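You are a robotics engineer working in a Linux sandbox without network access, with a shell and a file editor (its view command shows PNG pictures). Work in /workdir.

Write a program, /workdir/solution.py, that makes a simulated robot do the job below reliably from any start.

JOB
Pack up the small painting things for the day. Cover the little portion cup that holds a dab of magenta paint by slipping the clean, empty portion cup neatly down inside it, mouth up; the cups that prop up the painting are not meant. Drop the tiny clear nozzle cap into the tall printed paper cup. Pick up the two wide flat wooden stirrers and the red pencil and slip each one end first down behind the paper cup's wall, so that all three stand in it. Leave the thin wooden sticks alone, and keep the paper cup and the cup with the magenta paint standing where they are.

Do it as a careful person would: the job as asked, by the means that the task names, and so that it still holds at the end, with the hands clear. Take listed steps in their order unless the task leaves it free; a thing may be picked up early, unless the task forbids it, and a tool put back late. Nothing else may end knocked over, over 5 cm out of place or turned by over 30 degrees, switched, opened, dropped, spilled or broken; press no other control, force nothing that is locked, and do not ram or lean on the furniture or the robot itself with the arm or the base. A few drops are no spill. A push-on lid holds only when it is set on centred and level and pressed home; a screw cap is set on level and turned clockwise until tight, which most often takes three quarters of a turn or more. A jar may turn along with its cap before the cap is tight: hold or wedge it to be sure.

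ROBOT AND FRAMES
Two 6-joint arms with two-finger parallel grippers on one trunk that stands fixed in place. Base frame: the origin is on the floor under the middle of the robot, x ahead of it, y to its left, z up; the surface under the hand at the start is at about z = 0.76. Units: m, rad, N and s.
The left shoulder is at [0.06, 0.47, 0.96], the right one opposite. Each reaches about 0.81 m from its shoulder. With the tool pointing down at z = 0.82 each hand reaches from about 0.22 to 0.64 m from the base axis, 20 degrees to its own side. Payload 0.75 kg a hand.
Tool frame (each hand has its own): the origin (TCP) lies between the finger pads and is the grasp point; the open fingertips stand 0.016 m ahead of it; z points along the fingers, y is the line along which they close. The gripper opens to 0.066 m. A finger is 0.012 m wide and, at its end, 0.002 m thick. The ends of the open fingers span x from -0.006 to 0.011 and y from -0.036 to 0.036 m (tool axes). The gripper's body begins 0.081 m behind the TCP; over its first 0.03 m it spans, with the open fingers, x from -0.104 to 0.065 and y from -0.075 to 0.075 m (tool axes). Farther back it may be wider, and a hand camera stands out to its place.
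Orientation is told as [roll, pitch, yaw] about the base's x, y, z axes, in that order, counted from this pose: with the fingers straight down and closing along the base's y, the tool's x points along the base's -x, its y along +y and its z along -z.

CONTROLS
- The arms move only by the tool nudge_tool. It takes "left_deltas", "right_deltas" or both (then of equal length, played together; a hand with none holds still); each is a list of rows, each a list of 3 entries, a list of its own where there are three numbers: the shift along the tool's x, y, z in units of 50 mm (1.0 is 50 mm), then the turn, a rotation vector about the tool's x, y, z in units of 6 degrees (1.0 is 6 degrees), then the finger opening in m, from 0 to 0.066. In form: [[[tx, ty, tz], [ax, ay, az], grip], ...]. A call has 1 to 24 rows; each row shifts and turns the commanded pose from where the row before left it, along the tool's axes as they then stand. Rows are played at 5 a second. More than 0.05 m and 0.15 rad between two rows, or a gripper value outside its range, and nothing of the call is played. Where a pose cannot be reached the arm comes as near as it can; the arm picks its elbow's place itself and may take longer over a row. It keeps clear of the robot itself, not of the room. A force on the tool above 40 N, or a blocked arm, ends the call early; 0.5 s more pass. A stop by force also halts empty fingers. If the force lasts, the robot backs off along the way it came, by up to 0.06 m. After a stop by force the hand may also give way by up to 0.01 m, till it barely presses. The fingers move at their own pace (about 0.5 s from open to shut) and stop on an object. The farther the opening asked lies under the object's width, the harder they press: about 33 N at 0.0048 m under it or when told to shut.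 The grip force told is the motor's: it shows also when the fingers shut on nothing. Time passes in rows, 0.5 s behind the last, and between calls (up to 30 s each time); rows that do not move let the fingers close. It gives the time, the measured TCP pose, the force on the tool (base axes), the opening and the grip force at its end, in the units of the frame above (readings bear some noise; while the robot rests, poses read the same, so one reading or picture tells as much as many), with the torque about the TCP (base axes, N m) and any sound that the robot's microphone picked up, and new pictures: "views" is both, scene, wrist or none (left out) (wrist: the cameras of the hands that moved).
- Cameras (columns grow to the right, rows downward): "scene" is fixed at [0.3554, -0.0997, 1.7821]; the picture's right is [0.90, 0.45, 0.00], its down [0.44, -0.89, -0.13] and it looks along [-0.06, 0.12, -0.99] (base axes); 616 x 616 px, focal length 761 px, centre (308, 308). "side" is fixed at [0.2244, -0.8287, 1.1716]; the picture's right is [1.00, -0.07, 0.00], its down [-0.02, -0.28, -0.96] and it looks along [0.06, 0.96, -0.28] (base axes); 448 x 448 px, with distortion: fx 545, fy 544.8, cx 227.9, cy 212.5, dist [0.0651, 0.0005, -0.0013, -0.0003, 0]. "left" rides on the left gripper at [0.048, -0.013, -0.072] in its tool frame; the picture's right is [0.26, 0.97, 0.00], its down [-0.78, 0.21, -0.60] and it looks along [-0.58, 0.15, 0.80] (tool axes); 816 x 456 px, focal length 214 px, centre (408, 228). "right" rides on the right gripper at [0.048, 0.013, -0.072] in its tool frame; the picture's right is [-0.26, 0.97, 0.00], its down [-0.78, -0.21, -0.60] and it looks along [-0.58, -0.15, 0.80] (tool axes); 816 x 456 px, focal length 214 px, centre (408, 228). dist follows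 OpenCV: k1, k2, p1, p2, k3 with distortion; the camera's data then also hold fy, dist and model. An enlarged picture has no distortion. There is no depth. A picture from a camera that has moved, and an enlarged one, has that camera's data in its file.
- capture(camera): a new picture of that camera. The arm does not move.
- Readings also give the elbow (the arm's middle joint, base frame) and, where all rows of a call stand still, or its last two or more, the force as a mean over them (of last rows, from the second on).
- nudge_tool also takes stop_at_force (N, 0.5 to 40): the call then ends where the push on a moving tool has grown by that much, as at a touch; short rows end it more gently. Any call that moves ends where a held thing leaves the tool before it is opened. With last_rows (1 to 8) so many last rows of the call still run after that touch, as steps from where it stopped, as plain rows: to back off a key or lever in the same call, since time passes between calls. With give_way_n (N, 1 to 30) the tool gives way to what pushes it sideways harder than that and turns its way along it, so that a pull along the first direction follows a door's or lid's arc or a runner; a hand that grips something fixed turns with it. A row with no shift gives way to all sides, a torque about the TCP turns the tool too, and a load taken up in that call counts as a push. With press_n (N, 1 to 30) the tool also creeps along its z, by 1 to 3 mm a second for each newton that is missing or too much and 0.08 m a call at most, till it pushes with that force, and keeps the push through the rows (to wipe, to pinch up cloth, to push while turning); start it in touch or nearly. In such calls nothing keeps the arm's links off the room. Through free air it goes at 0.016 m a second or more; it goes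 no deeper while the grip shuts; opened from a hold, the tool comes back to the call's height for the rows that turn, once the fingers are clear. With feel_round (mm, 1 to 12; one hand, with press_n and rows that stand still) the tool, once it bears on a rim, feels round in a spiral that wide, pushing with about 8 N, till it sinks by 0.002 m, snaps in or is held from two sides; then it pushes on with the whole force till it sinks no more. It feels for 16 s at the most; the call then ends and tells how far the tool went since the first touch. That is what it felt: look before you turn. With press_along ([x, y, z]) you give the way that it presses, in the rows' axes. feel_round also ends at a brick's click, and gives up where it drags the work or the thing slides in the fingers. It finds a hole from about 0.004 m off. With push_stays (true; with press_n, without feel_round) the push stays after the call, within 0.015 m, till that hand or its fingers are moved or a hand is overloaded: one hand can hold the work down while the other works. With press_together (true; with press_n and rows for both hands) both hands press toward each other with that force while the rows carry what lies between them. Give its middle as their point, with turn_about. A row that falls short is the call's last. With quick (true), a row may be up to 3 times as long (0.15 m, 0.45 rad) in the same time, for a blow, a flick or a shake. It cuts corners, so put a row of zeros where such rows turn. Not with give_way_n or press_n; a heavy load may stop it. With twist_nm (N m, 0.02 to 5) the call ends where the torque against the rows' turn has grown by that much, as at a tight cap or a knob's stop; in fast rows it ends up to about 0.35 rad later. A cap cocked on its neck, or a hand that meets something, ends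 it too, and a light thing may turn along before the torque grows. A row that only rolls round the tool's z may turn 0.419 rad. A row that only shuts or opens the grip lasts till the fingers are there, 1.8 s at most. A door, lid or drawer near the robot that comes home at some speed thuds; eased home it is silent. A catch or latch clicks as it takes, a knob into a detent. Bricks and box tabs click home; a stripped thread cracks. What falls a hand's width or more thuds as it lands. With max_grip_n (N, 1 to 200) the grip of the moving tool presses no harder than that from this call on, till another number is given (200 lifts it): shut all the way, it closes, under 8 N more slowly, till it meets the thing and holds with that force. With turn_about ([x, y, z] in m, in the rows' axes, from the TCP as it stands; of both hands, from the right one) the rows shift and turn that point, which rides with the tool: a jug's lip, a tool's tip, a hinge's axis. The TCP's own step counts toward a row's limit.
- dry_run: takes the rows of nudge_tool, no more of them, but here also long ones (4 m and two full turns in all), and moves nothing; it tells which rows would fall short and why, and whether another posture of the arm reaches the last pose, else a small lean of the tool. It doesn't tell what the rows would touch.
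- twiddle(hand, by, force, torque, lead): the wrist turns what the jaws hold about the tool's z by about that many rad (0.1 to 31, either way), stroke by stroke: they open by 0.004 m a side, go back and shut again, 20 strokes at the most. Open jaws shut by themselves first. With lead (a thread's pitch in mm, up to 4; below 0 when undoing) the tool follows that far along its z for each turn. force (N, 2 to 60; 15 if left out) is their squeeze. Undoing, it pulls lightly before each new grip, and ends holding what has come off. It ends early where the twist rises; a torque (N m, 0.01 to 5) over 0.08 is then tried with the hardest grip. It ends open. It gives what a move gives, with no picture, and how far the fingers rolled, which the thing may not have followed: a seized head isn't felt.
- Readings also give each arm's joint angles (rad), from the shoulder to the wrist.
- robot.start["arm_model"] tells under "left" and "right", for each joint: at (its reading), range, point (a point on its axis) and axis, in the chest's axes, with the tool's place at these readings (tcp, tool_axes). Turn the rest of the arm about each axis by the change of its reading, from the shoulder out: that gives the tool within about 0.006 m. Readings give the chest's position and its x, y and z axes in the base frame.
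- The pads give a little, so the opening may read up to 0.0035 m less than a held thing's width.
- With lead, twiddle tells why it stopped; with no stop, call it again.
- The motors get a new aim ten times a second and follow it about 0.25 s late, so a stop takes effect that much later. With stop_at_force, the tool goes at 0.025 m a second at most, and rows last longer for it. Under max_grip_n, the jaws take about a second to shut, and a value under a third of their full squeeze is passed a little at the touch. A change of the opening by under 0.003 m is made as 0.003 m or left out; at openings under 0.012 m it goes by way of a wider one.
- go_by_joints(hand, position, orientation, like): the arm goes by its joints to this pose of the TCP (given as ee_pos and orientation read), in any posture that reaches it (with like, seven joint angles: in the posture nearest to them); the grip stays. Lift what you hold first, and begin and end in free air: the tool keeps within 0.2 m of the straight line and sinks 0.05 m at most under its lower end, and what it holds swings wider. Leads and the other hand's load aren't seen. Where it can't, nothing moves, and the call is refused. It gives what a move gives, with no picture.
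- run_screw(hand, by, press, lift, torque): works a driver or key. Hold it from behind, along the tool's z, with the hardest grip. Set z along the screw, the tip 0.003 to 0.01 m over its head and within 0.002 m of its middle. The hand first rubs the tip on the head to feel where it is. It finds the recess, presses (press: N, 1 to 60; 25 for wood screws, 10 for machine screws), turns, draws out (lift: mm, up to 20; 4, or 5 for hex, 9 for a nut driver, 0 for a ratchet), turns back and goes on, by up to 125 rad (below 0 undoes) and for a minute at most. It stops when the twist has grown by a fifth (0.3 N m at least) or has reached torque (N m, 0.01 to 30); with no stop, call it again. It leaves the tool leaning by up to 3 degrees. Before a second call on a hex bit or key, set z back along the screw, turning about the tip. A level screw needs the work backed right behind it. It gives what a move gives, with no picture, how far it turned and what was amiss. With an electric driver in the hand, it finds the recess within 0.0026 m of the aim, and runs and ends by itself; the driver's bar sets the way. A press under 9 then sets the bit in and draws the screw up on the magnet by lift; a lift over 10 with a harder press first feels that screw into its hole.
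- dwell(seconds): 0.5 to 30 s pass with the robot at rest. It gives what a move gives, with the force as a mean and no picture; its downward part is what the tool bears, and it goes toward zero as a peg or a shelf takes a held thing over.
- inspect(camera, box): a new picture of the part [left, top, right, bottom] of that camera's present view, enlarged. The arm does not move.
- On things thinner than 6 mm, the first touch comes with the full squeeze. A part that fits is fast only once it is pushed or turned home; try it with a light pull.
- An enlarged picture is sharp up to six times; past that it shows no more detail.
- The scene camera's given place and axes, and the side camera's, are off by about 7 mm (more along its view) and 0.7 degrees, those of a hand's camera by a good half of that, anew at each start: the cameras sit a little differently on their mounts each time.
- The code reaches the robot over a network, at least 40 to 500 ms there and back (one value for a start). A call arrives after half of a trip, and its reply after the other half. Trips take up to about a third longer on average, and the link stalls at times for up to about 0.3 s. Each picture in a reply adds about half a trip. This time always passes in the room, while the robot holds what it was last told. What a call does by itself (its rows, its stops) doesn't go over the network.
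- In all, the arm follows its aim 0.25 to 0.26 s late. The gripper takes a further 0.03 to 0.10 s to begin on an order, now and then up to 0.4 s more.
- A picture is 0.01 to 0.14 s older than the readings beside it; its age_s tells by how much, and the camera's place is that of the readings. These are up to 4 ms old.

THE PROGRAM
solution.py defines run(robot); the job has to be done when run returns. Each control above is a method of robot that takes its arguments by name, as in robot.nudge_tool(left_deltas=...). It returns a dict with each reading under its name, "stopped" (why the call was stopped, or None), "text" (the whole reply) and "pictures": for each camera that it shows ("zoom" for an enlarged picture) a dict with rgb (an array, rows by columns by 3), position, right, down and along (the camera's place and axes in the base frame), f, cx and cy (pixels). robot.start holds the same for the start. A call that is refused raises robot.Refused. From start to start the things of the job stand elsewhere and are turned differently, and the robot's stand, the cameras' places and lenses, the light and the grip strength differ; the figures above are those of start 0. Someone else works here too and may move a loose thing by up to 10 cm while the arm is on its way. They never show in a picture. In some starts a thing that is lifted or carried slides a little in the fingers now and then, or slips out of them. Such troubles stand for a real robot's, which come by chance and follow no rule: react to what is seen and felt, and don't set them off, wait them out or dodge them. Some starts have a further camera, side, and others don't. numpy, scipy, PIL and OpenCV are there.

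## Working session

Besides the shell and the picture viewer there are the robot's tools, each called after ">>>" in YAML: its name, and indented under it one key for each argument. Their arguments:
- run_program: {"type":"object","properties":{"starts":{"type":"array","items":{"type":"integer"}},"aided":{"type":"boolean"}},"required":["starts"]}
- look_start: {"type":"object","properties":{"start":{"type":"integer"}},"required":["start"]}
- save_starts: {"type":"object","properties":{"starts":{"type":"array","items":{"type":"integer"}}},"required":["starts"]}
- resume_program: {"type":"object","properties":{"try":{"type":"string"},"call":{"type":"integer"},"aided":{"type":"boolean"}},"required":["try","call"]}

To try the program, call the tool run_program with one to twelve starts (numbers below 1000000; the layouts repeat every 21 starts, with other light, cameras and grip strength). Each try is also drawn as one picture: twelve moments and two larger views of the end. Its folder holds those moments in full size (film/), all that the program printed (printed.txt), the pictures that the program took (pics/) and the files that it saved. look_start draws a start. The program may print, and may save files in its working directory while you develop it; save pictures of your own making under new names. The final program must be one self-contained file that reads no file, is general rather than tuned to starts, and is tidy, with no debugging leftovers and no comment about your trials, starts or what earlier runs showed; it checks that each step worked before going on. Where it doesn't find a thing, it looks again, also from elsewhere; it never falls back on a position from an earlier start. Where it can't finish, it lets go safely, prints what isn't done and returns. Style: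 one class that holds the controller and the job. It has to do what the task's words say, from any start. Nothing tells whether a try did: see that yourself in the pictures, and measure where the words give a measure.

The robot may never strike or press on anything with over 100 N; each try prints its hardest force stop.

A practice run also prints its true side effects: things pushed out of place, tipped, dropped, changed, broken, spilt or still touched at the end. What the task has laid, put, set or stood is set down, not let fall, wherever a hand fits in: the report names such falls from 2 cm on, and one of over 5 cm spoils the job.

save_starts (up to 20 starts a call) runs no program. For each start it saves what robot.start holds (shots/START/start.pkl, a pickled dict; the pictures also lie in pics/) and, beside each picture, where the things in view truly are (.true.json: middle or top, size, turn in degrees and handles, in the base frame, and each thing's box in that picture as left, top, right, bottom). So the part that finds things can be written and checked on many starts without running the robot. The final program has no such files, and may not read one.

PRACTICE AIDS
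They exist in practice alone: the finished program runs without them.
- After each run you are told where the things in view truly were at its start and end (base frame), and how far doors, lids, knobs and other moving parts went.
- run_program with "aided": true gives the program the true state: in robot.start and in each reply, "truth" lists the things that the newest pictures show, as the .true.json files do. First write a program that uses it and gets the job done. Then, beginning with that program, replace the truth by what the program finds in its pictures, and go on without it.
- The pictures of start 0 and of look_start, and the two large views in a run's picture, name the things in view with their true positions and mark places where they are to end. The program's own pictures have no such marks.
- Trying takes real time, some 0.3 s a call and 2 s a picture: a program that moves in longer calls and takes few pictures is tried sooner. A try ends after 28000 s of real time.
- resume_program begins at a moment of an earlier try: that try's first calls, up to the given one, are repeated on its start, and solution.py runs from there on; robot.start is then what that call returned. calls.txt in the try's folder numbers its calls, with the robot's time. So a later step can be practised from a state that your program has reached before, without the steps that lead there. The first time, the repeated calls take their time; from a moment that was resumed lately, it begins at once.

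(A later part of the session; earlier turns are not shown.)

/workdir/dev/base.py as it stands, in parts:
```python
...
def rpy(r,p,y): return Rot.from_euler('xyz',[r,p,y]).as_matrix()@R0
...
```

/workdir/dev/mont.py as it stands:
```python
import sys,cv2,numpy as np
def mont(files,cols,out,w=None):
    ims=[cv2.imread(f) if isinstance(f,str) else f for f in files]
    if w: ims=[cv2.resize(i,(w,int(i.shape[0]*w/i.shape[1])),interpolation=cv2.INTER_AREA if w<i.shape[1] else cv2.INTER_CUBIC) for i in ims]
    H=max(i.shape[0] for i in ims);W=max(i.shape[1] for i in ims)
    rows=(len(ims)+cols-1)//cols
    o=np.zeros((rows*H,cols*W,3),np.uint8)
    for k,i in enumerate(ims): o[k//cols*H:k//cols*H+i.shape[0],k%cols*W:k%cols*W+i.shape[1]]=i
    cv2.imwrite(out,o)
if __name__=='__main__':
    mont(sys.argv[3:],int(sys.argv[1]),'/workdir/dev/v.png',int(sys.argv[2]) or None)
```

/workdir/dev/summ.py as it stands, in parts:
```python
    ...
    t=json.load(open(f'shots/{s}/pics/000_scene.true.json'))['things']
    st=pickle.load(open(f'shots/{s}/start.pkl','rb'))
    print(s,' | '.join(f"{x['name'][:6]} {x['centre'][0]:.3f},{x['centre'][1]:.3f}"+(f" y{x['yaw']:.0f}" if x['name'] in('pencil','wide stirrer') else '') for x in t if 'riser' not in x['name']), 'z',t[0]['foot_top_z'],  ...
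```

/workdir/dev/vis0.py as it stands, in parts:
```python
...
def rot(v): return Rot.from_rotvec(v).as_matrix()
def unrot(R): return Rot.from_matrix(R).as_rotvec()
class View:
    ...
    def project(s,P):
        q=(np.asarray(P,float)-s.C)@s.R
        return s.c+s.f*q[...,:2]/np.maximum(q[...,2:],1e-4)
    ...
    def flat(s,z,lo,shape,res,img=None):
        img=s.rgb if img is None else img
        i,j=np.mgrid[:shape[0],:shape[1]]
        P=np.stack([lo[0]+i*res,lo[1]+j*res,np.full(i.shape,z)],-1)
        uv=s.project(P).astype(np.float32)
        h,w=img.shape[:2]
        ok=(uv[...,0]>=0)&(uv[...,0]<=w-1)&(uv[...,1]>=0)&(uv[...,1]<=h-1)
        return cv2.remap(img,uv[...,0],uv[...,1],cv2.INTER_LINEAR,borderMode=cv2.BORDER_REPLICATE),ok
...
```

```bash
cd /workdir; cat > dev/t3.py <<'E'
import sys,pickle; sys.path.insert(0,'/workdir/dev')
from vis0 import *
from base import rpy
np.set_printoptions(precision=2,suppress=True,linewidth=200)
J=[0,1,3,4,5,6]
def fk(m,q):
    R=np.eye(3);t=np.array([0,0,0.96]);ax=[];pt=[]
    for j in J:
        a=np.array(m['axis'][j]);a/=np.linalg.norm(a);p=np.array(m['point'][j])
        ax.append(R@a);pt.append(R@p+t)
        r=rot(a*(q[j]-m['at'][j])); t=t+R@(p-r@p); R=R@r
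    return R@m['tcp']+t,R@np.array(m['tool_axes']).T,np.array(ax),np.array(pt)
for f,lo,hi in(('003_start0',10,48),('004_start0',19,25),('004_start3',19,25),('004_start14',19,25)):
    L=pickle.load(open(f'/workdir/runs/{f}/log.pkl','rb')); am=L[0][2]['arm_model']; h='left'; qp=None;E=[]
    for i,(tag,cmd,r) in enumerate(L):
        if 'left_ee_pos' not in r: continue
        q=np.array(r[h+'_joint angles']); p,R,ax,pt=fk(am[h],q)
        pm,Rm=np.array(r[h+'_ee_pos']),rpy(*r[h+'_orientation'])
        E.append(np.r_[pm-p,unrot(Rm@R.T)])
        Jt=np.vstack([np.cross(ax,p-pt).T,ax.T])
        lag=np.linalg.solve(Jt,np.r_[cmd[h][0]-pm,unrot(cmd[h][1]@Rm.T)])
        if lo<=i<hi: print(i,tag.ljust(5),'dq',np.round((q-qp)[J]*1e3).astype(int),'lag',np.round(lag*1e3).astype(int))
        qp=q
    print(f,'fk err',np.mean(E,0)*1e3,np.std(E,0)*1e3)
for h in('left','right'):
    p,R,ax,pt=fk(am[h],np.zeros(7)); np.set_printoptions(precision=4); print(p,R,ax,pt,sep='\n')
E
python3 dev/t3.py
```

```text
10 a     dq [ 605  891 -836   -7  -65  604] lag [ 1 16 -9 -7  1  4]
11 still dq [  2   7 -11   0   6   1] lag [ 0  8  3 -7 -6  2]
12 still dq [0 0 0 0 0 0] lag [-1  9  1 -7 -3  2]
13 still dq [ 0  0 -2  0  0  0] lag [-1  8  2 -7 -3  2]
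14 a     dq [   0   57  170    0 -234    2] lag [ -1   6  21  -7 -11  -1]
15 a     dq [   0   86  101    0 -187   -2] lag [  0  10  21  -6 -18   0]
16 x+2   dq [-3  7  2  0 -7 -5] lag [-1  9 11 -5 -7  1]
17 x+2   dq [-2  1  1  0  0 -3] lag [-1 10  3 -5 -3  3]
18 x+2   dq [-5  4 -1  0  0 -6] lag [ 0 11 -2 -5 -1  4]
19 x+2   dq [-4  2  0  0  0 -3] lag [ 0 12 -7 -5  0  5]
20 x+2   dq [-3  3 -7  0  2 -2] lag [  0  14 -10  -5   4   2]
21 x-2   dq [0 0 0 0 0 0] lag [ 3  9 -2 -5  1  6]
22 x-2   dq [3 0 0 0 0 2] lag [ 4  5  6 -5 -3  8]
23 x-2   dq [ 2  0  5  0 -2  2] lag [ 5  1  7 -5 -5  9]
24 x-2   dq [ 3  0 12  0 -7  3] lag [ 5 -3  2 -6 -1  9]
25 x-2   dq [ 4  0  9  0 -3  4] lag [ 5 -7  0 -6 -1 10]
26 z+2   dq [2 0 2 0 0 0] lag [  4 -10  -3  -5   4   8]
27 z+2   dq [0 0 0 0 7 0] lag [  4 -13  -6  -7   4   9]
28 z+2   dq [0 0 0 0 3 0] lag [  3 -16  -7  -5   4   8]
29 z+2   dq [ 0  0 -2  0  4  0] lag [  4 -18  -9  -6   7   8]
30 z+2   dq [ 0 -2  0  0  7  0] lag [  3 -22  -9  -5   4   8]
31 z-2   dq [ 0  0 -2  0  0  0] lag [  3 -18  -6  -6  -1   8]
32 z-2   dq [ 0  0  0  0 -4  1] lag [  4 -14  -5  -6  -2   9]
33 z-2   dq [ 0  0  0  0 -3  0] lag [  3 -11  -2  -5  -3   8]
34 z-2   dq [ 0 -1  0  0 -4  0] lag [ 3 -7  0 -5 -6  7]
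35 z-2   dq [ 0  0  0  0 -7  0] lag [ 3 -4  3 -6 -3  8]
36 a     dq [ -74 -199  361   -2 -150  -75] lag [  0 -23   7  -4  -1   5]
37 a     dq [  -3   71   39    0 -145   -3] lag [ 5 16  2 -5  0  9]
38 down  dq [-2  9  1  0 -9  0] lag [ 4 15  4 -5 -3  8]
39 down  dq [ 0  7  0  0 -8  0] lag [ 5 15  3 -5  0  9]
40 down  dq [  0   7   4   0 -11   0] lag [ 5 17  1 -5  2  9]
41 down  dq [ 0  7  0  0 -7  0] lag [ 5 16  1 -6  2  9]
42 down  dq [ 0  9  2  0 -8  2] lag [ 3 14  2 -3  1  6]
43 down  dq [ 0  7  0  0 -9  0] lag [ 4 15  1 -3  1  6]
44 down  dq [ 2  8  1  0 -9  0] lag [ 4 13  1 -6  2  8]
45 down  dq [ 0  7  2  2 -9  0] lag [ 3 15  0 -6  4  8]
46 down  dq [  0   9   0   0 -10   0] lag [ 2 13 -1 -3  5  5]
47 down  dq [ 0  5  2  0 -7  0] lag [ 3 14  0 -4  4  6]
003_start0 fk err [ 0.04 -0.06  0.01  0.03 -0.47 -0.21] [0.29 0.25 0.28 0.94 0.94 1.24]
20 cal   dq [ -44  169  -70   -2 -100 1120] lag [ -1  15 -11  -6   1   7]
21 cal   dq [  175   534 -1040   176   726 -1155] lag [  5  33 -51   3  25   0]
22 cal   dq [ -40 -284  668  -10 -157 -304] lag [  0 -24   1  -4   2  -3]
23 cal   dq [ 106    5  -56 -170 -391  288] lag [ -3   9   4  -3 -14  -4]
24 cal   dq [  28  422 -858   83  601 -180] lag [   11   841 -1694    59   902    25]
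004_start0 fk err [-0.01 -0.09 -0.   -0.22 -0.04  0.34] [0.28 0.22 0.33 1.04 1.01 1.14]
20 cal   dq [ -40  171  -77   -2  -86 1124] lag [ -1  10  -1  -3 -12   4]
21 cal   dq [  178   551 -1064   177   730 -1150] lag [  2  18 -24   6  13  -7]
22 cal   dq [ -42 -300  694  -11 -166 -304] lag [ -2 -29  10  -1  -7 -10]
23 cal   dq [  98    7  -50 -164 -403  270] lag [  3   2   8  -5 -12   7]
24 cal   dq [  35  429 -885   74  618 -171] lag [   13  1468 -2959    90  1539    77]
004_start3 fk err [-0.02 -0.06  0.02  0.27 -0.09 -0.09] [0.23 0.29 0.3  1.1  1.   0.9 ]
20 cal   dq [ -44  173  -72   -2 -101 1115] lag [  0  14 -16  -5   6   8]
21 cal   dq [  178   574 -1115   177   770 -1148] lag [  2  -7  20   3 -14  -8]
22 cal   dq [ -47 -324  743  -13 -198 -315] lag [  3 -24  -5  -1   1   1]
23 cal   dq [ 101    0  -36 -162 -406  281] lag [  5  15 -21  -5   3   7]
24 cal   dq [  37  426 -887   77  625 -179] lag [   12   883 -1769    61   934    38]
004_start14 fk err [ 0.06 -0.05  0.16 -0.57 -0.02  0.27] [0.26 0.21 0.28 1.06 0.91 1.09]
[0.1196 0.47   1.7598]
[[ 1.      0.0007 -0.0005]
 [-0.0007  1.      0.    ]
 [ 0.0005  0.0001  1.    ]]
[[ 0.      0.     -1.    ]
 [-0.0001  1.      0.    ]
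 [-0.0001  1.      0.    ]
 [-0.0001 -0.     -1.    ]
 [-0.      1.     -0.    ]
 [-0.0003 -0.     -1.    ]]
[[0.06   0.47   0.912 ]
 [0.06   0.47   0.96  ]
 [0.1195 0.47   1.26  ]
 [0.1196 0.47   1.4601]
 [0.1196 0.4701 1.5601]
 [0.1196 0.47   1.6648]]
[ 0.1195 -0.47    1.7596]
[[ 1.     -0.0009 -0.0006]
 [ 0.0009  1.      0.0001]
 [ 0.0006 -0.0001  1.    ]]
[[ 0.      0.      1.    ]
 [ 0.0001  1.      0.    ]
 [ 0.0001  1.      0.    ]
 [ 0.0002  0.      1.    ]
 [ 0.0001  1.     -0.    ]
 [ 0.0002  0.0001  1.    ]]
[[ 0.06   -0.47    0.9119]
 [ 0.06   -0.47    0.96  ]
 [ 0.1196 -0.47    1.26  ]
 [ 0.1196 -0.47    1.46  ]
 [ 0.1196 -0.47    1.5599]
 [ 0.1196 -0.47    1.6646]]
```

```bash
cd /workdir; cat > dev/kin0.py <<'E'
import numpy as np, pickle
from scipy.spatial.transform import Rotation as Rot
np.set_printoptions(precision=4,suppress=True,linewidth=200)
DOWN=np.diag([-1.,1,-1])
def rot(v): return Rot.from_rotvec(v).as_matrix()
def unrot(R): return Rot.from_matrix(R).as_rotvec()
def rpy(r,p,y): return Rot.from_euler('xyz',[r,p,y]).as_matrix()@DOWN
UP=np.array([0.05955,0,0.3]); FORE=0.3; HAND=0.2
def fk(S,q):
    R=rot([0,0,q[0]])@rot([0,q[1],0]); p=S+R@UP
    R=R@rot([0,q[2],0]); p=p+R[:,2]*FORE
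    R=R@Rot.from_euler('ZYZ',q[3:]).as_matrix()
    return p+HAND*R[:,2],R
def ik(S,p,R):
    w=p-HAND*R[:,2]-S; a=np.linalg.norm(UP); off=np.arctan2(UP[0],UP[2]); d=np.linalg.norm(w)
    bend=np.arccos(np.clip((d*d-a*a-FORE**2)/(2*a*FORE),-1,1))
    q1=np.arctan2(w[1],w[0]); q2=np.arctan2(np.hypot(w[0],w[1]),w[2])-np.arctan2(FORE*np.sin(bend),a+FORE*np.cos(bend))-off; q3=bend+off
    M=(rot([0,0,q1])@rot([0,q2+q3,0])).T@R
    return np.r_[q1,q2,q3,Rot.from_matrix(M).as_euler('ZYZ')]
class Dev:
    def __init__(s,robot):
        s.robot=robot; s.last=robot.start; s.log=[]; s.out=open('out.txt','w')
        s.S={'left':np.array([0.06,0.47,0.96]),'right':np.array([0.06,-0.47,0.96])}
        s.qc={h:s.q(h) for h in s.S}; s.grip={h:0.066 for h in s.S}
        s.rec('start',robot.start)
    def pr(s,*a): print(*a,file=s.out,flush=True)
    def rec(s,tag,r):
        s.log.append((tag,{h:s.qc[h].copy() for h in s.S},r))
        if 'left_ee_pos' in r: s.last=r
        return r
    def pose(s,h): return np.array(s.last[h+'_ee_pos']),rpy(*s.last[h+'_orientation'])
    def q(s,h): return ik(s.S[h],*s.pose(h))
    def play(s,h,qs,tag='',**kw):
        p0,R0=fk(s.S[h],s.qc[h]); rows=[]
        for q in qs:
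            p,R=fk(s.S[h],q); rows.append([list(R0.T@(p-p0)/0.05),list(unrot(R0.T@R)/np.radians(6)),s.grip[h]]); p0,R0=p,R
        s.qc[h]=qs[-1]
        return s.rec(tag,s.robot.nudge_tool(**{h+'_deltas':rows},**kw))
    def jump(s,h,p,R,tag='jump'):
        s.qc[h]=ik(s.S[h],np.array(p),R)
        r=s.rec(tag,s.robot.go_by_joints(hand=h,position=list(p),orientation=list(Rot.from_matrix(R@DOWN).as_euler('xyz'))))
        s.pr(tag,r['time_s'],(s.qc[h]-s.q(h))*1e3,r['stopped'],r['text'].split('\n')[-1])
    LAG=np.array([3.5,14,5,4,4,7])*1e-3
    def servo(s,h,p,R,n=4,tag='servo'):
        p=np.array(p); qt=ik(s.S[h],p,R); o=[]
        for it in range(n):
            q=s.q(h); e=qt-q; lag=s.qc[h]-q
            need=np.abs(e)>np.array([0.8,1,1.5,3,2.5,4])*1e-3
            lag=np.where(need,np.where(e>0,np.maximum(lag,s.LAG),np.minimum(lag,-s.LAG)),lag)
            if it==0: lag=np.clip(lag,-s.LAG*1.2,s.LAG*1.2)
            qn=np.where(need,qt+lag,q+lag); m=max(1,int(np.ceil(np.abs(qn-s.qc[h]).max()/0.04)))
            s.play(h,[s.qc[h]+(qn-s.qc[h])*(k+1)/m for k in range(m)]+[qn]*2,tag)
            o.append(str(np.round((s.pose(h)[0]-p)*1e3,1)))
        s.pr(tag,' '.join(o),np.round((s.qc[h]-s.q(h))*1e3))
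    def cap(s,c,tag=''): return s.rec(tag,s.robot.capture(camera=c))
    def zoom(s,c,box,tag=''): return s.rec(tag,s.robot.inspect(camera=c,box=[int(b) for b in box]))
    def save(s): pickle.dump(s.log,open('log.pkl','wb'))
E
cat > dev/e3.py <<'E'
def px(pic,P):
    d=np.array(P)-pic['position']; z=d@pic['along']
    return pic['cx']+pic['f']*(d@pic['right'])/z, pic['cy']+pic['f']*(d@pic['down'])/z
def run(robot):
    d=Dev(robot); rng=np.random.default_rng(0)
    try:
        d.jump('left',[0.25,0.42,1.05],rpy(0,0,0))
        sd=robot.start['pictures']['side']
        if abs(sd['position'][1]+0.8287)<0.001:
          for yaw,g in((0,0.066),(np.pi/2,0.066),(np.pi/2,0.016)):
            d.grip['right']=g
            R=rpy(0,0,yaw); P=[0.26,-0.2,0.93]
            d.jump('right',P,R); d.servo('right',P,R,2)
            u,v=px(sd,np.array(P)+[0,0,0.08]); d.zoom('side',[u-110,v-110,u+110,v+110],'outline')
        d.jump('right',[0.25,-0.42,1.05],rpy(0,0,0))
        for P,R in(([0.40,0.2,0.9],rpy(0,0,0)),([0.47,0.03,0.93],rpy(0,0,-0.8)@rot([0,-0.4,0])),([0.33,0.22,0.85],rpy(0,0,0.2)@rot([0,-0.4,0]))):
            d.jump('left',P,R)
            for k in range(14):
                d.servo('left',np.array(P)+rng.normal(size=3)*[0.002,0.002,0.002]*(5 if k%4==0 else 1),R,3)
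    finally: d.save()
E
cat dev/kin0.py dev/e3.py > solution.py
```

```text
(no output)
```

>>> run_program:
  starts: [0,7]

```text
start 0: the program ran to its end; ended at 209 s after 143 calls; force stops 0; side effects: none; picture: runs/005_start0/film.png
truly, at the start (base frame, m): clean portion cup middle [0.395, 0.032, 0.777], turned 85.0 degrees; clean portion cup middle [0.289, 0.059, 0.777], turned -141.0 degrees; nozzle cap middle [0.334, -0.04, 0.775], turned 0.0 degrees; paper cup middle [0.425, -0.057, 0.816], turned 87.0 degrees; wide stirrer middle [0.405, 0.16, 0.761], turned -177.0 degrees; wide stirrer middle [0.332, 0.117, 0.761], turned -3.0 degrees; pencil middle [0.391, -0.196, 0.764], turned -132.0 degrees; small riser cup middle [0.629, 0.103, 0.78], turned -90.0 degrees; small riser cup middle [0.626, -0.045, 0.78], turned -90.0 degrees
truly, at the end (base frame, m): clean portion cup middle [0.395, 0.032, 0.777], turned 85.0 degrees; clean portion cup middle [0.289, 0.059, 0.777], turned -141.0 degrees; nozzle cap middle [0.334, -0.04, 0.775], turned 0.0 degrees; paper cup middle [0.425, -0.057, 0.816], turned 87.0 degrees; wide stirrer middle [0.405, 0.16, 0.761], turned -177.0 degrees; wide stirrer middle [0.332, 0.117, 0.761], turned -3.0 degrees; pencil middle [0.391, -0.196, 0.764], turned -132.0 degrees; small riser cup middle [0.629, 0.103, 0.78], turned -90.0 degrees; lid middle [0.55, -0.45, 0.842], turned -90.0 degrees; black paint tub middle [0.55, -0.45, 0.803], turned -90.0 degrees; small riser cup middle [0.626, -0.045, 0.78], turned -90.0 degrees; masking tape scrap middle [0.709, 0.35, 0.76], turned -90.0 degrees; round drip tray middle [0.725, 0.031, 0.77], turned -90.0 degrees; flower painting middle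 [0.731, 0.027, 0.805], turned -91.0 degrees

start 7: the program ran to its end; ended at 189 s after 131 calls; force stops 0; side effects: none; picture: runs/005_start7/film.png
truly, at the start (base frame, m): clean portion cup middle [0.449, 0.108, 0.777], turned -45.0 degrees; clean portion cup middle [0.35, 0.09, 0.777], turned -90.0 degrees; nozzle cap middle [0.332, -0.063, 0.775], turned 32.0 degrees; paper cup middle [0.476, 0.007, 0.816], turned 3.0 degrees; wide stirrer middle [0.45, 0.22, 0.761], turned 0.0 degrees; wide stirrer middle [0.39, 0.17, 0.761], turned 0.0 degrees; pencil middle [0.469, -0.138, 0.764], turned 70.0 degrees
truly, at the end (base frame, m): clean portion cup middle [0.449, 0.108, 0.777], turned -45.0 degrees; clean portion cup middle [0.35, 0.09, 0.777], turned -90.0 degrees; nozzle cap middle [0.332, -0.063, 0.775], turned 32.0 degrees; paper cup middle [0.476, 0.007, 0.816], turned 3.0 degrees; wide stirrer middle [0.45, 0.22, 0.761], turned 0.0 degrees; wide stirrer middle [0.39, 0.17, 0.761], turned 0.0 degrees; pencil middle [0.469, -0.138, 0.764], turned 70.0 degrees; small riser cup middle [0.679, 0.153, 0.78], turned -90.0 degrees; lid middle [0.6, -0.4, 0.842], turned -90.0 degrees; small riser cup middle [0.676, 0.005, 0.78], turned -90.0 degrees; black paint tub middle [0.6, -0.4, 0.803], turned -90.0 degrees
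```

```bash
cd /workdir; cut -c1-170 runs/005_start0/out.txt | sed -n '1,4p;9,34p'; sed -n 4,12p runs/005_start7/out.txt | cut -c1-150; python3 - <<'E'
import pickle,sys; sys.path.insert(0,'dev')
from vis0 import *
from kin0 import rpy
from mont import mont
L=pickle.load(open('runs/005_start0/log.pkl','rb')); ims=[]
for i,(t,c,r) in enumerate(L):
    if t=='outline':
        q=L[i-1][2]; p=np.array(q['right_ee_pos']); R=rpy(*q['right_orientation']); v=View(r['pictures']['zoom'])
        a=R[:,0] if not ims else R[:,1]
        I,J=np.mgrid[:640,:640]; P=p+((I-560)*0.0004)[...,None]*R[:,2]+((J-320)*0.0004)[...,None]*a
        uv=v.project(P).astype(np.float32); im=cv2.remap(v.rgb[...,::-1].copy(),uv[...,0],uv[...,1],cv2.INTER_CUBIC); im=(255*(im/255)**0.6).astype(np.uint8)
        for k in range(-120,121,20):
            cv2.line(im,(320+int(k*2.5),0),(320+int(k*2.5),640),(0,160,255),1); cv2.putText(im,str(k),(322+int(k*2.5),634),0,0.4,(0,0,255))
        for k in range(-220,21,20):
            cv2.line(im,(0,560+int(k*2.5)),(640,560+int(k*2.5)),(0,160,255),1); cv2.putText(im,str(k),(2,558+int(k*2.5)),0,0.4,(0,0,255))
        ims.append(im)
mont(ims,3,'dev/v.png')
E
```

```text
jump 1.9 [  4.0143 -16.5075   2.1847   0.3026  -2.1668   5.9827] None chest axes: [[1.0, 0.0, 0.0], [0.0, 1.0, 0.0], [0.0, 0.0, 1.0]]
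jump 3.8 [ -2.6362 -31.5831   3.6732   1.6381  -5.8946   1.91  ] None chest axes: [[1.0, 0.0, 0.0], [0.0, 1.0, 0.0], [0.0, 0.0, 1.0]]
servo [-1.1 -0.6 -5.2] [-0.2 -0.6 -0.8] [ -5. -29.  -9.   2.  -1.  -9.]
jump 9.2 [-0.0089  0.5029 -3.2091 -0.      2.7062 -1.8052] None chest axes: [[1.0, 0.0, 0.0], [0.0, 1.0, 0.0], [0.0, 0.0, 1.0]]
jump 20.5 [ -2.3754   2.0531 -19.8289  -3.8724  -0.3219  -0.8678] None chest axes: [[1.0, -0.0001, 0.0], [0.0001, 1.0, 0.0], [0.0, 0.0, 1.0]]
servo [-3.3  0.8 -5.6] [-1.  -0.2 -3.6] [ 0.4  1.  -3.3] [  0. -30. -13.   6.   4.   0.]
servo [-0.9  2.  -2.2] [-0.1 -1.3 -1. ] [-1.9 -0.3 -0.7] [  7. -26.  -3.  -4.  -5.   5.]
servo [0.7 0.3 0.4] [1.2 1.  0.1] [-0.5 -0.5 -0.2] [ -5. -16.   3.   3.  -2.  -9.]
servo [-0.5  1.9 -4.3] [-1.8  1.5 -4.2] [-1.4  0.  -2.9] [ -5. -38.  -8.   0.  -7.  -8.]
servo [ -1.2   2.1 -10.5] [-1.6  1.5 -0.9] [-0.3  1.8 -0. ] [  0. -38. -10.  -3.  -9.   0.]
servo [-3.4  3.5 -9.2] [ 0.8  0.7 -4.1] [-1.3  1.6 -4.7] [ -6. -37.   3.   4.  -8.  -4.]
servo [-0.1  3.  -4.9] [ 0.2  1.7 -4.4] [ 0.6 -1.1 -0.1] [ -6. -36.  -8.   1.  -1.  -8.]
servo [-2.9  2.8 -8.9] [-0.1 -0.9 -5.5] [-0.6  0.3 -5.6] [  4. -40.  -1.  -4.   2.  -4.]
servo [ -1.8   1.1 -10.4] [-0.4  0.8 -9.8] [-1.5 -0.2 -3.3] [ -2. -41.  -1.  -1.   2.  -0.]
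servo [ -1.4   2.7 -12.2] [-2.4  0.2  0.5] [-1.4  1.4 -6.6] [  1.   2. -12.  -1.  -2.  -1.]
servo [-0.8  1.3 -5.9] [ 0.   0.9 -4.1] [-1.6 -0.2 -2.3] [ -2. -39.  -9.  -1.   3. -11.]
servo [-1.1  2.6 -1.3] [ 0.  -0.1 -0. ] [ 1.4 -0.7  0.2] [  3. -17. -12.  -4.   4.  -3.]
servo [ -3.3   1.6 -12.7] [-2.2  2.8 -1.5] [-0.1 -1.6 -7.1] [ -2.  -6. -10.   0.  -2.  -2.]
servo [ -2.5   1.  -10.2] [-1.   1.3 -8.4] [-2.1 -0.5 -1.9] [  2. -37.   0.   1.  -2.   4.]
jump 82.7 [ -3.587   -2.8866 -20.9455   1.4406  -4.1226   8.2121] None chest axes: [[1.0, 0.0, 0.0], [0.0, 1.0, 0.0], [0.0, 0.0, 1.0]]
servo [ -2.1   2.3 -15.7] [  0.   -0.1 -11.1] [-0.4 -0.1 -7.6] [ -2. -48.   1.  -1.  -5.   1.]
servo [ -2.1   1.2 -20.6] [-3.6  0.5 -3.4] [-0.7  0.2  0.6] [  7. -49.  -6.  -3. -13.   4.]
servo [  0.2   1.9 -14.1] [ -0.5   1.1 -10.4] [ -3.6   1.  -10.6] [ -1. -42. -10.  -0.  -0.  -1.]
servo [ -1.6   1.2 -13.3] [-2.9  0.7 -8. ] [ 0.  -2.  -0.8] [  6. -49. -13.  -1.  -4.  11.]
servo [ -1.7   1.  -19.4] [-1.   0.6 -2.7] [-1.2  1.   0.6] [ -3. -44. -16.   5.  -0.  -2.]
servo [ -2.9   2.4 -15. ] [ -0.1   1.2 -10.8] [-0.5 -1.5 -8.3] [ -2. -51.  -7.   0. -10.   1.]
servo [ -1.5   0.  -14.4] [-1.8  1.5 -8.2] [ 1.  -0.3  3.5] [  2. -48.  -9.  -2.  -6.  -1.]
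servo [-0.1  3.5 -5.5] [ -0.9   1.9 -13.5] [ -1.4   1.  -13.3] [ -6. -34. -21.   3.   4.  -7.]
servo [ -2.9   2.3 -15.4] [-1.1  0.1 -5.9] [-0.   2.4 -5.5] [  3. -48.  -3.  -3.  -2.   2.]
servo [ -1.4  -0.4 -11.7] [-1.2 -0.3 -9.8] [ 1.   1.2 -1. ] [  1. -51.  -9.   3.  -0.  -2.]
servo [-3.6  1.8 -6.6] [ 0.1 -0.1 -1.1] [-2.   1.9 -5.6] [  3. -30.  -8.  -4.   4.   5.]
servo [-0.1 -0.4 -0. ] [-0.  -0.3  0.1] [ 0.3 -0.1  0.2] [  3. -17.  -5.  -4.  -5.   9.]
servo [ -2.9  -0.2 -10.1] [ 0.7  1.  -8.2] [-1.3 -2.2 -2.6] [  2. -44.   8.  -2.  -5.   6.]
servo [-3.2 -0.8 -7.6] [-1.4  0.4 -4. ] [-0.7 -0.3 -0.9] [  3. -40. -12.  -0.  -2.  -4.]
servo [-2.3  1.  -9.5] [-0.4  1.9 -2.6] [0.1 0.1 1.1] [  1. -40.  -7.   0.  -3.  -3.]
servo [-0.4  2.7 -9.8] [-0.9  0.4 -6.5] [-1.1 -0.6 -3.9] [ -2. -47.  11.  -0. -13.  -6.]
servo [-1.7  0.8 -7.2] [-2.5  1.9 -6.4] [0.4 1.2 0.6] [  3. -36. -16.  -2.   1.  10.]
servo [-4.8  0.9 -9.7] [-0.2  0.1 -4.1] [-1.   1.3 -6.4] [  6. -40.   1.  -6.  -2.  10.]
servo [-3.7  1.2 -8.5] [-0.2  1.7 -6.8] [-0.1  0.1 -3.8] [ -3. -38. -11.   3.  -3.   3.]
```

View /workdir/dev/v.png

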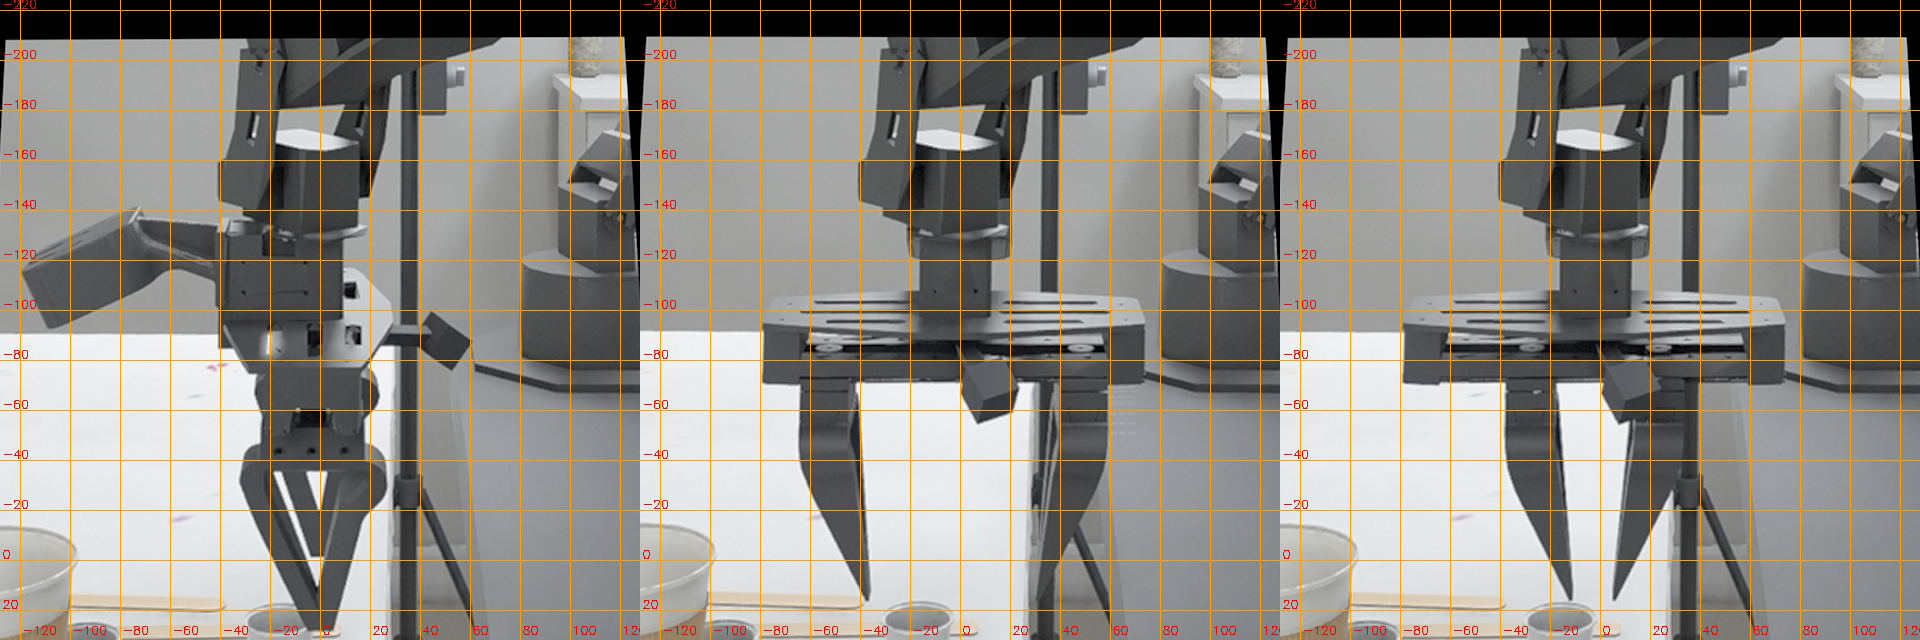

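```bash
cd /workdir; cat > dev/e4.py <<'E'
def run(robot):
    d=Dev(robot); rng=np.random.default_rng(0)
    try:
        d.jump('left',[0.25,0.42,1.05],rpy(0,0,0)); d.jump('right',[0.25,-0.42,1.05],rpy(0,0,0))
        for h,sg in(('left',1),('right',-1)):
          for P,yaw,t in(([0.30,0.30,0.86],0,0),([0.40,0.27,0.88],0.8,0),([0.47,0.03,0.97],-0.8,0.4),([0.36,0.02,0.96],0.5,0),([0.45,-0.02,0.99],-0.8,0.8)):
            P=np.array(P)*[1,sg,1]; R=rpy(0,0,yaw*sg)@rot([0,-t,0])
            d.jump(h,P,R); q0=ik(d.S[h],P,R); q0[1]-=0.025
            for k in range(3):
                s=rng.choice([-1,1],6); s[1]=1 if k%2 else -1
                for sgn in(1,-1):
                    q=q0+sgn*s*np.array([12,35,22,12,18,18])*1e-3
                    d.play(h,[(q+d.qc[h])/2,q,q],'big')
                    q=q+sgn*s*0.004
                    d.play(h,[q]*3,'small')
          d.jump(h,[0.25,sg*0.42,1.05],rpy(0,0,0))
    finally: d.save()
E
cat dev/kin0.py dev/e4.py > solution.py; python3 -c "import matplotlib; print(matplotlib.__version__)"
```

```text
Traceback (most recent call last):
  File "<string>", line 1, in <module>
    import matplotlib; print(matplotlib.__version__)
    ^^^^^^^^^^^^^^^^^
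ModuleNotFoundError: No module named 'matplotlib'
```

>>> run_program:
  starts: [1,2,5]

```text
start 1: the program ran to its end; ended at 195 s after 134 calls; force stops 0; side effects: none; picture: runs/006_start1/film.png
truly, at the start (base frame, m): clean portion cup middle [0.506, 0.09, 0.777], turned 102.0 degrees; clean portion cup middle [0.401, 0.095, 0.777], turned 145.0 degrees; nozzle cap middle [0.368, -0.089, 0.775], turned 111.0 degrees; paper cup middle [0.506, -0.004, 0.816], turned 7.0 degrees; wide stirrer middle [0.484, 0.214, 0.761], turned 12.0 degrees; wide stirrer middle [0.44, 0.17, 0.761], turned 0.0 degrees; pencil middle [0.498, -0.12, 0.764], turned -154.0 degrees
truly, at the end (base frame, m): clean portion cup middle [0.506, 0.09, 0.777], turned 102.0 degrees; clean portion cup middle [0.401, 0.095, 0.777], turned 145.0 degrees; nozzle cap middle [0.368, -0.089, 0.775], turned 111.0 degrees; paper cup middle [0.506, -0.004, 0.816], turned 7.0 degrees; wide stirrer middle [0.484, 0.214, 0.761], turned 12.0 degrees; wide stirrer middle [0.44, 0.17, 0.761], turned 0.0 degrees; pencil middle [0.498, -0.12, 0.764], turned -154.0 degrees; lid middle [0.65, -0.4, 0.842], turned -90.0 degrees

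start 2: the program ran to its end; ended at 176 s after 134 calls; force stops 0; side effects: none; picture: runs/006_start2/film.png
truly, at the start (base frame, m): clean portion cup middle [0.409, 0.037, 0.777], turned 22.0 degrees; clean portion cup middle [0.288, 0.05, 0.777], turned 72.0 degrees; nozzle cap middle [0.323, -0.015, 0.775], turned -6.0 degrees; paper cup middle [0.42, -0.06, 0.816], turned -90.0 degrees; wide stirrer middle [0.402, 0.176, 0.761], turned 16.0 degrees; wide stirrer middle [0.34, 0.12, 0.761], turned 0.0 degrees; pencil middle [0.378, -0.191, 0.764], turned 179.0 degrees; small riser cup middle [0.629, 0.103, 0.78], turned -90.0 degrees
truly, at the end (base frame, m): clean portion cup middle [0.409, 0.037, 0.777], turned 22.0 degrees; clean portion cup middle [0.288, 0.05, 0.777], turned 72.0 degrees; nozzle cap middle [0.323, -0.015, 0.775], turned -6.0 degrees; paper cup middle [0.42, -0.06, 0.816], turned -90.0 degrees; wide stirrer middle [0.402, 0.176, 0.761], turned 16.0 degrees; wide stirrer middle [0.34, 0.12, 0.761], turned 0.0 degrees; pencil middle [0.378, -0.191, 0.764], turned 179.0 degrees; lid middle [0.55, -0.45, 0.842], turned -90.0 degrees; black paint tub middle [0.55, -0.45, 0.803], turned -90.0 degrees

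start 5: the program ran to its end; ended at 168 s after 134 calls; force stops 0; side effects: none; picture: runs/006_start5/film.png
truly, at the start (base frame, m): clean portion cup middle [0.419, 0.045, 0.777], turned 53.0 degrees; clean portion cup middle [0.311, 0.052, 0.777], turned 178.0 degrees; nozzle cap middle [0.275, -0.076, 0.775], turned -3.0 degrees; paper cup middle [0.42, -0.06, 0.816], turned -90.0 degrees; wide stirrer middle [0.419, 0.173, 0.761], turned -7.0 degrees; wide stirrer middle [0.34, 0.12, 0.761], turned 0.0 degrees; pencil middle [0.4, -0.19, 0.764], turned -90.0 degrees
truly, at the end (base frame, m): clean portion cup middle [0.419, 0.045, 0.777], turned 53.0 degrees; clean portion cup middle [0.311, 0.052, 0.777], turned 178.0 degrees; nozzle cap middle [0.275, -0.076, 0.775], turned -3.0 degrees; paper cup middle [0.42, -0.06, 0.816], turned -90.0 degrees; wide stirrer middle [0.419, 0.173, 0.761], turned -7.0 degrees; wide stirrer middle [0.34, 0.12, 0.761], turned 0.0 degrees; pencil middle [0.4, -0.19, 0.764], turned -90.0 degrees; lid middle [0.55, -0.45, 0.842], turned -90.0 degrees; black paint tub middle [0.55, -0.45, 0.803], turned -90.0 degrees
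```

```bash
cd /workdir; cat > dev/t4.py <<'E'
import sys,pickle,cv2; sys.path.insert(0,'/workdir/dev')
from kin0 import *
from mont import mont
S={'left':np.array([0.06,0.47,0.96]),'right':np.array([0.06,-0.47,0.96])}
def lever(q):
    R=rot([0,q[1],0]); e=R@UP; R2=R@rot([0,q[2],0]); w=e+R2[:,2]*FORE; R3=R2@Rot.from_euler('ZYZ',q[3:]).as_matrix()
    return e[0],R2[0,2]*FORE,R3[0,2]*0.1
rows=[]
for si,f in enumerate(['006_start1','006_start2','006_start5']):
    L=pickle.load(open(f'/workdir/runs/{f}/log.pkl','rb'))
    for hi,h in enumerate(S):
        qp=None
        for tag,qc,r in L:
            q=ik(S[h],np.array(r[h+'_ee_pos']),rpy(*r[h+'_orientation']))
            if qp is not None and tag in('big','small') and abs(qc[h]-qcp).max()>0: rows.append((si*2+hi,tag=='small',lever(q),qc[h]-q,q-qp,np.sign(qc[h]-qcp)))
            qp=q;qcp=qc[h]
ims=[]
cols=[(0,0,255),(0,128,255),(0,160,0),(120,200,0),(255,0,0),(255,0,200)]
for j in range(6):
    im=np.full((420,520,3),255,np.uint8)
    for y in range(-80,41,10): cv2.line(im,(0,130-int(y*3.4)),(520,130-int(y*3.4)),(220,220,220)); cv2.putText(im,str(y),(0,130-int(y*3.4)),0,0.4,(0,0,0))
    for k,sm,lv,lag,dq,sg in rows:
        x=[sum(lv),sum(lv),lv[1]+lv[2],sum(lv),lv[2]*4+0.2,sum(lv)][j]
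        c=(int((x-0.1)*750)+k*4,130-int(lag[j]*3400))
        cv2.drawMarker(im,c,cols[k],cv2.MARKER_TRIANGLE_UP if sg[j]>0 else cv2.MARKER_TILTED_CROSS,5 if sm else 9)
    ims.append(im)
mont(ims,3,'/workdir/dev/v.png')
for j in range(6):
  for sg in(1,-1):
    X=np.array([[1,*r[2]] for r in rows if r[5][j]==sg and r[1]]); y=np.array([r[3][j] for r in rows if r[5][j]==sg and r[1]]); k=np.array([r[0] for r in rows if r[5][j]==sg and r[1]])
    if j in(0,3,5): X=X[:,:1]
    if j==2: X=X[:,[0,2,3]]
    if j==4: X=X[:,[0,3]]
    c=np.linalg.lstsq(X,y,rcond=None)[0]; e=y-X@c
    print(j,sg,np.round(c*1e3,1),'sd',round(e.std()*1e3,1),'per arm',np.round([e[k==i].mean()*1e3 for i in range(6)],1),'in',np.round(np.mean([e[k==i].std()*1e3 for i in range(6)]),1))
E
python3 dev/t4.py
```

```text
0 1 [2.4] sd 1.8 per arm [-0.2  1.1 -0.4  0.7 -1.1 -0.1] in 1.6
0 -1 [-2.5] sd 1.8 per arm [ 0.  -0.9  0.1 -0.3  0.4  0.7] in 1.7
1 1 [ -45.9 -166.2  261.5  -38.6] sd 2.9 per arm [ 0.   0.8 -1.2 -0.1  0.1  0.3] in 2.7
1 -1 [  20.8  -31.3 -200.3  -32.1] sd 2.6 per arm [ 1.8 -0.6  0.8 -1.1 -1.3  0.5] in 2.4
2 1 [ 14.2 -58.4  18.8] sd 4.7 per arm [-2.6 -0.6  0.7  0.7  0.1  1.7] in 4.5
2 -1 [-14.   10.7 -36.9] sd 5.8 per arm [-1.  -2.9  3.5  0.9 -0.1 -0.4] in 5.4
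3 1 [1.4] sd 3.2 per arm [-0.2 -0.4 -0.9  0.6  1.1 -0.2] in 3.1
3 -1 [-1.8] sd 3.8 per arm [ 2.3 -1.   0.4 -0.  -1.2 -0.5] in 3.5
4 1 [  3.5 -38. ] sd 4.1 per arm [ 0.9 -0.8 -0.6 -0.4  0.8  0. ] in 4.0
4 -1 [ -3.4 -36.1] sd 3.6 per arm [ 0.3  1.5 -0.5 -1.  -0.2 -0.1] in 3.4
5 1 [2.7] sd 3.7 per arm [ 0.   0.   0.2 -0.1 -0.3  0.1] in 3.6
5 -1 [-2.3] sd 4.0 per arm [-0.9  1.8 -1.5  0.  -0.9  1.4] in 3.8
```

View /workdir/dev/v.png

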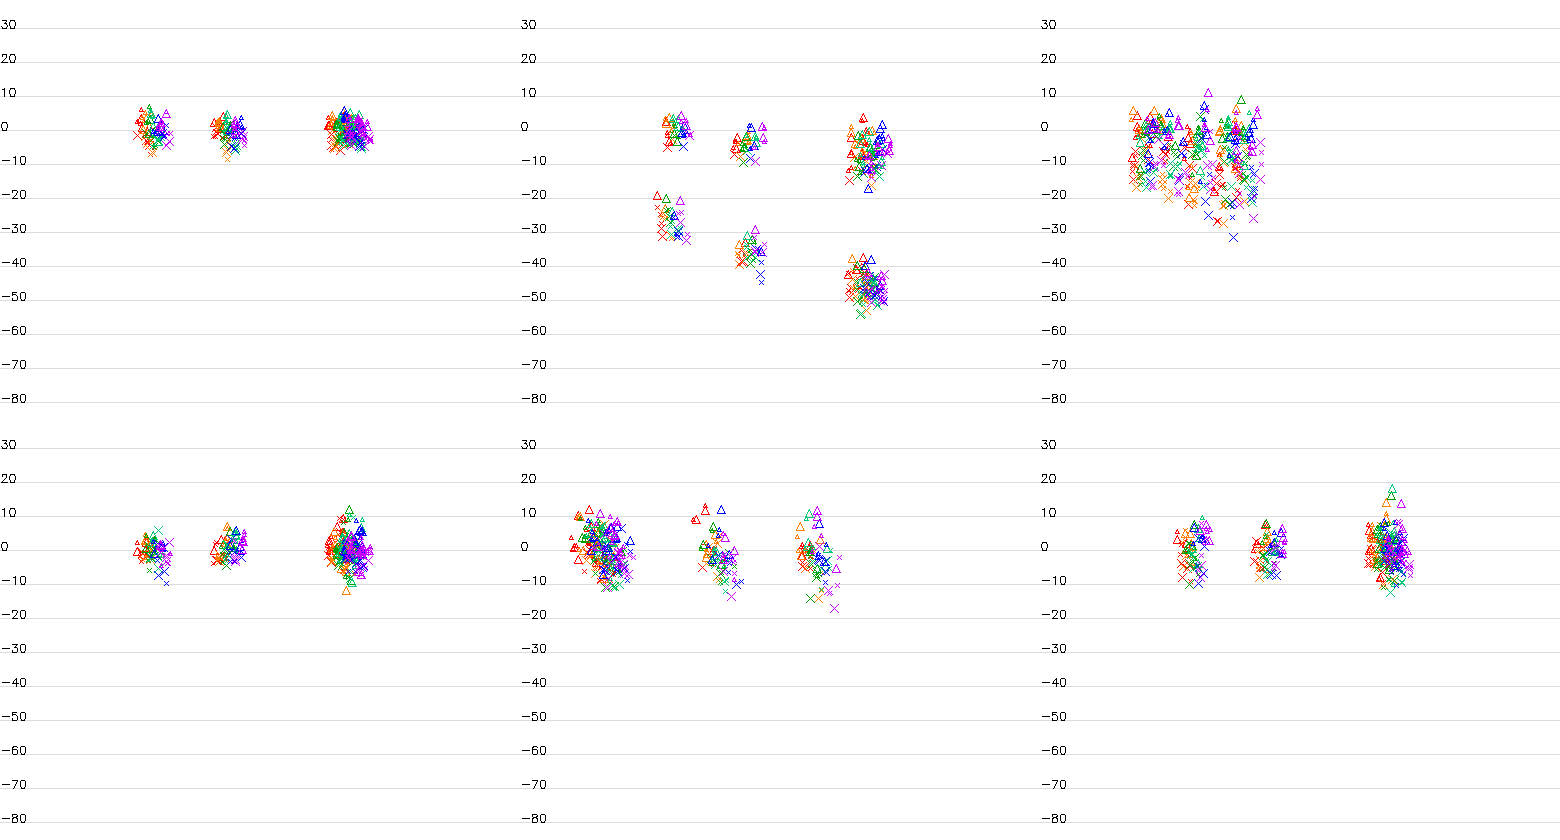

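```bash
cd /workdir; python3 - <<'E'
import pickle,sys; sys.path.insert(0,'dev')
from vis0 import *
from mont import mont
ims=[]
for s in (1,6,8,13,14,15,2,0):
    v=View(pickle.load(open(f'shots/{s}/start.pkl','rb'))['pictures']['scene'])
    im,ok=v.flat(0.833,(0.1,-0.3),(160,600),0.001); im=(255*(im/255)**0.5).astype(np.uint8)[...,::-1].copy()
    for x in range(0,160,20): cv2.line(im,(0,x),(20,x),(0,0,255)); cv2.line(im,(290,x),(310,x),(0,0,255)); cv2.putText(im,str(100+x),(22,x+4),0,0.4,(0,0,255))
    ims.append(im)
mont(ims,2,'dev/v.png')
import json,glob
S={}
for f in glob.glob('shots/*/pics/000_scene.true.json'):
    for t in json.load(open(f))['things']: S.setdefault(t['name'],set()).add(tuple(t['size']))
print(S)
E
```

```text
{'clean portion cup': {(0.042, 0.04, 0.035)}, 'nozzle cap': {(0.016, 0.015, 0.029)}, 'paper cup': {(0.09, 0.088, 0.112)}, 'wide stirrer': {(0.15, 0.018, 0.002)}, 'pencil': {(0.172, 0.008, 0.008)}, 'small riser cup': {(0.042, 0.04, 0.035)}, 'lid': {(0.054, 0.054, 0.015)}, 'stir stick': {(0.14, 0.008, 0.002)}}
```

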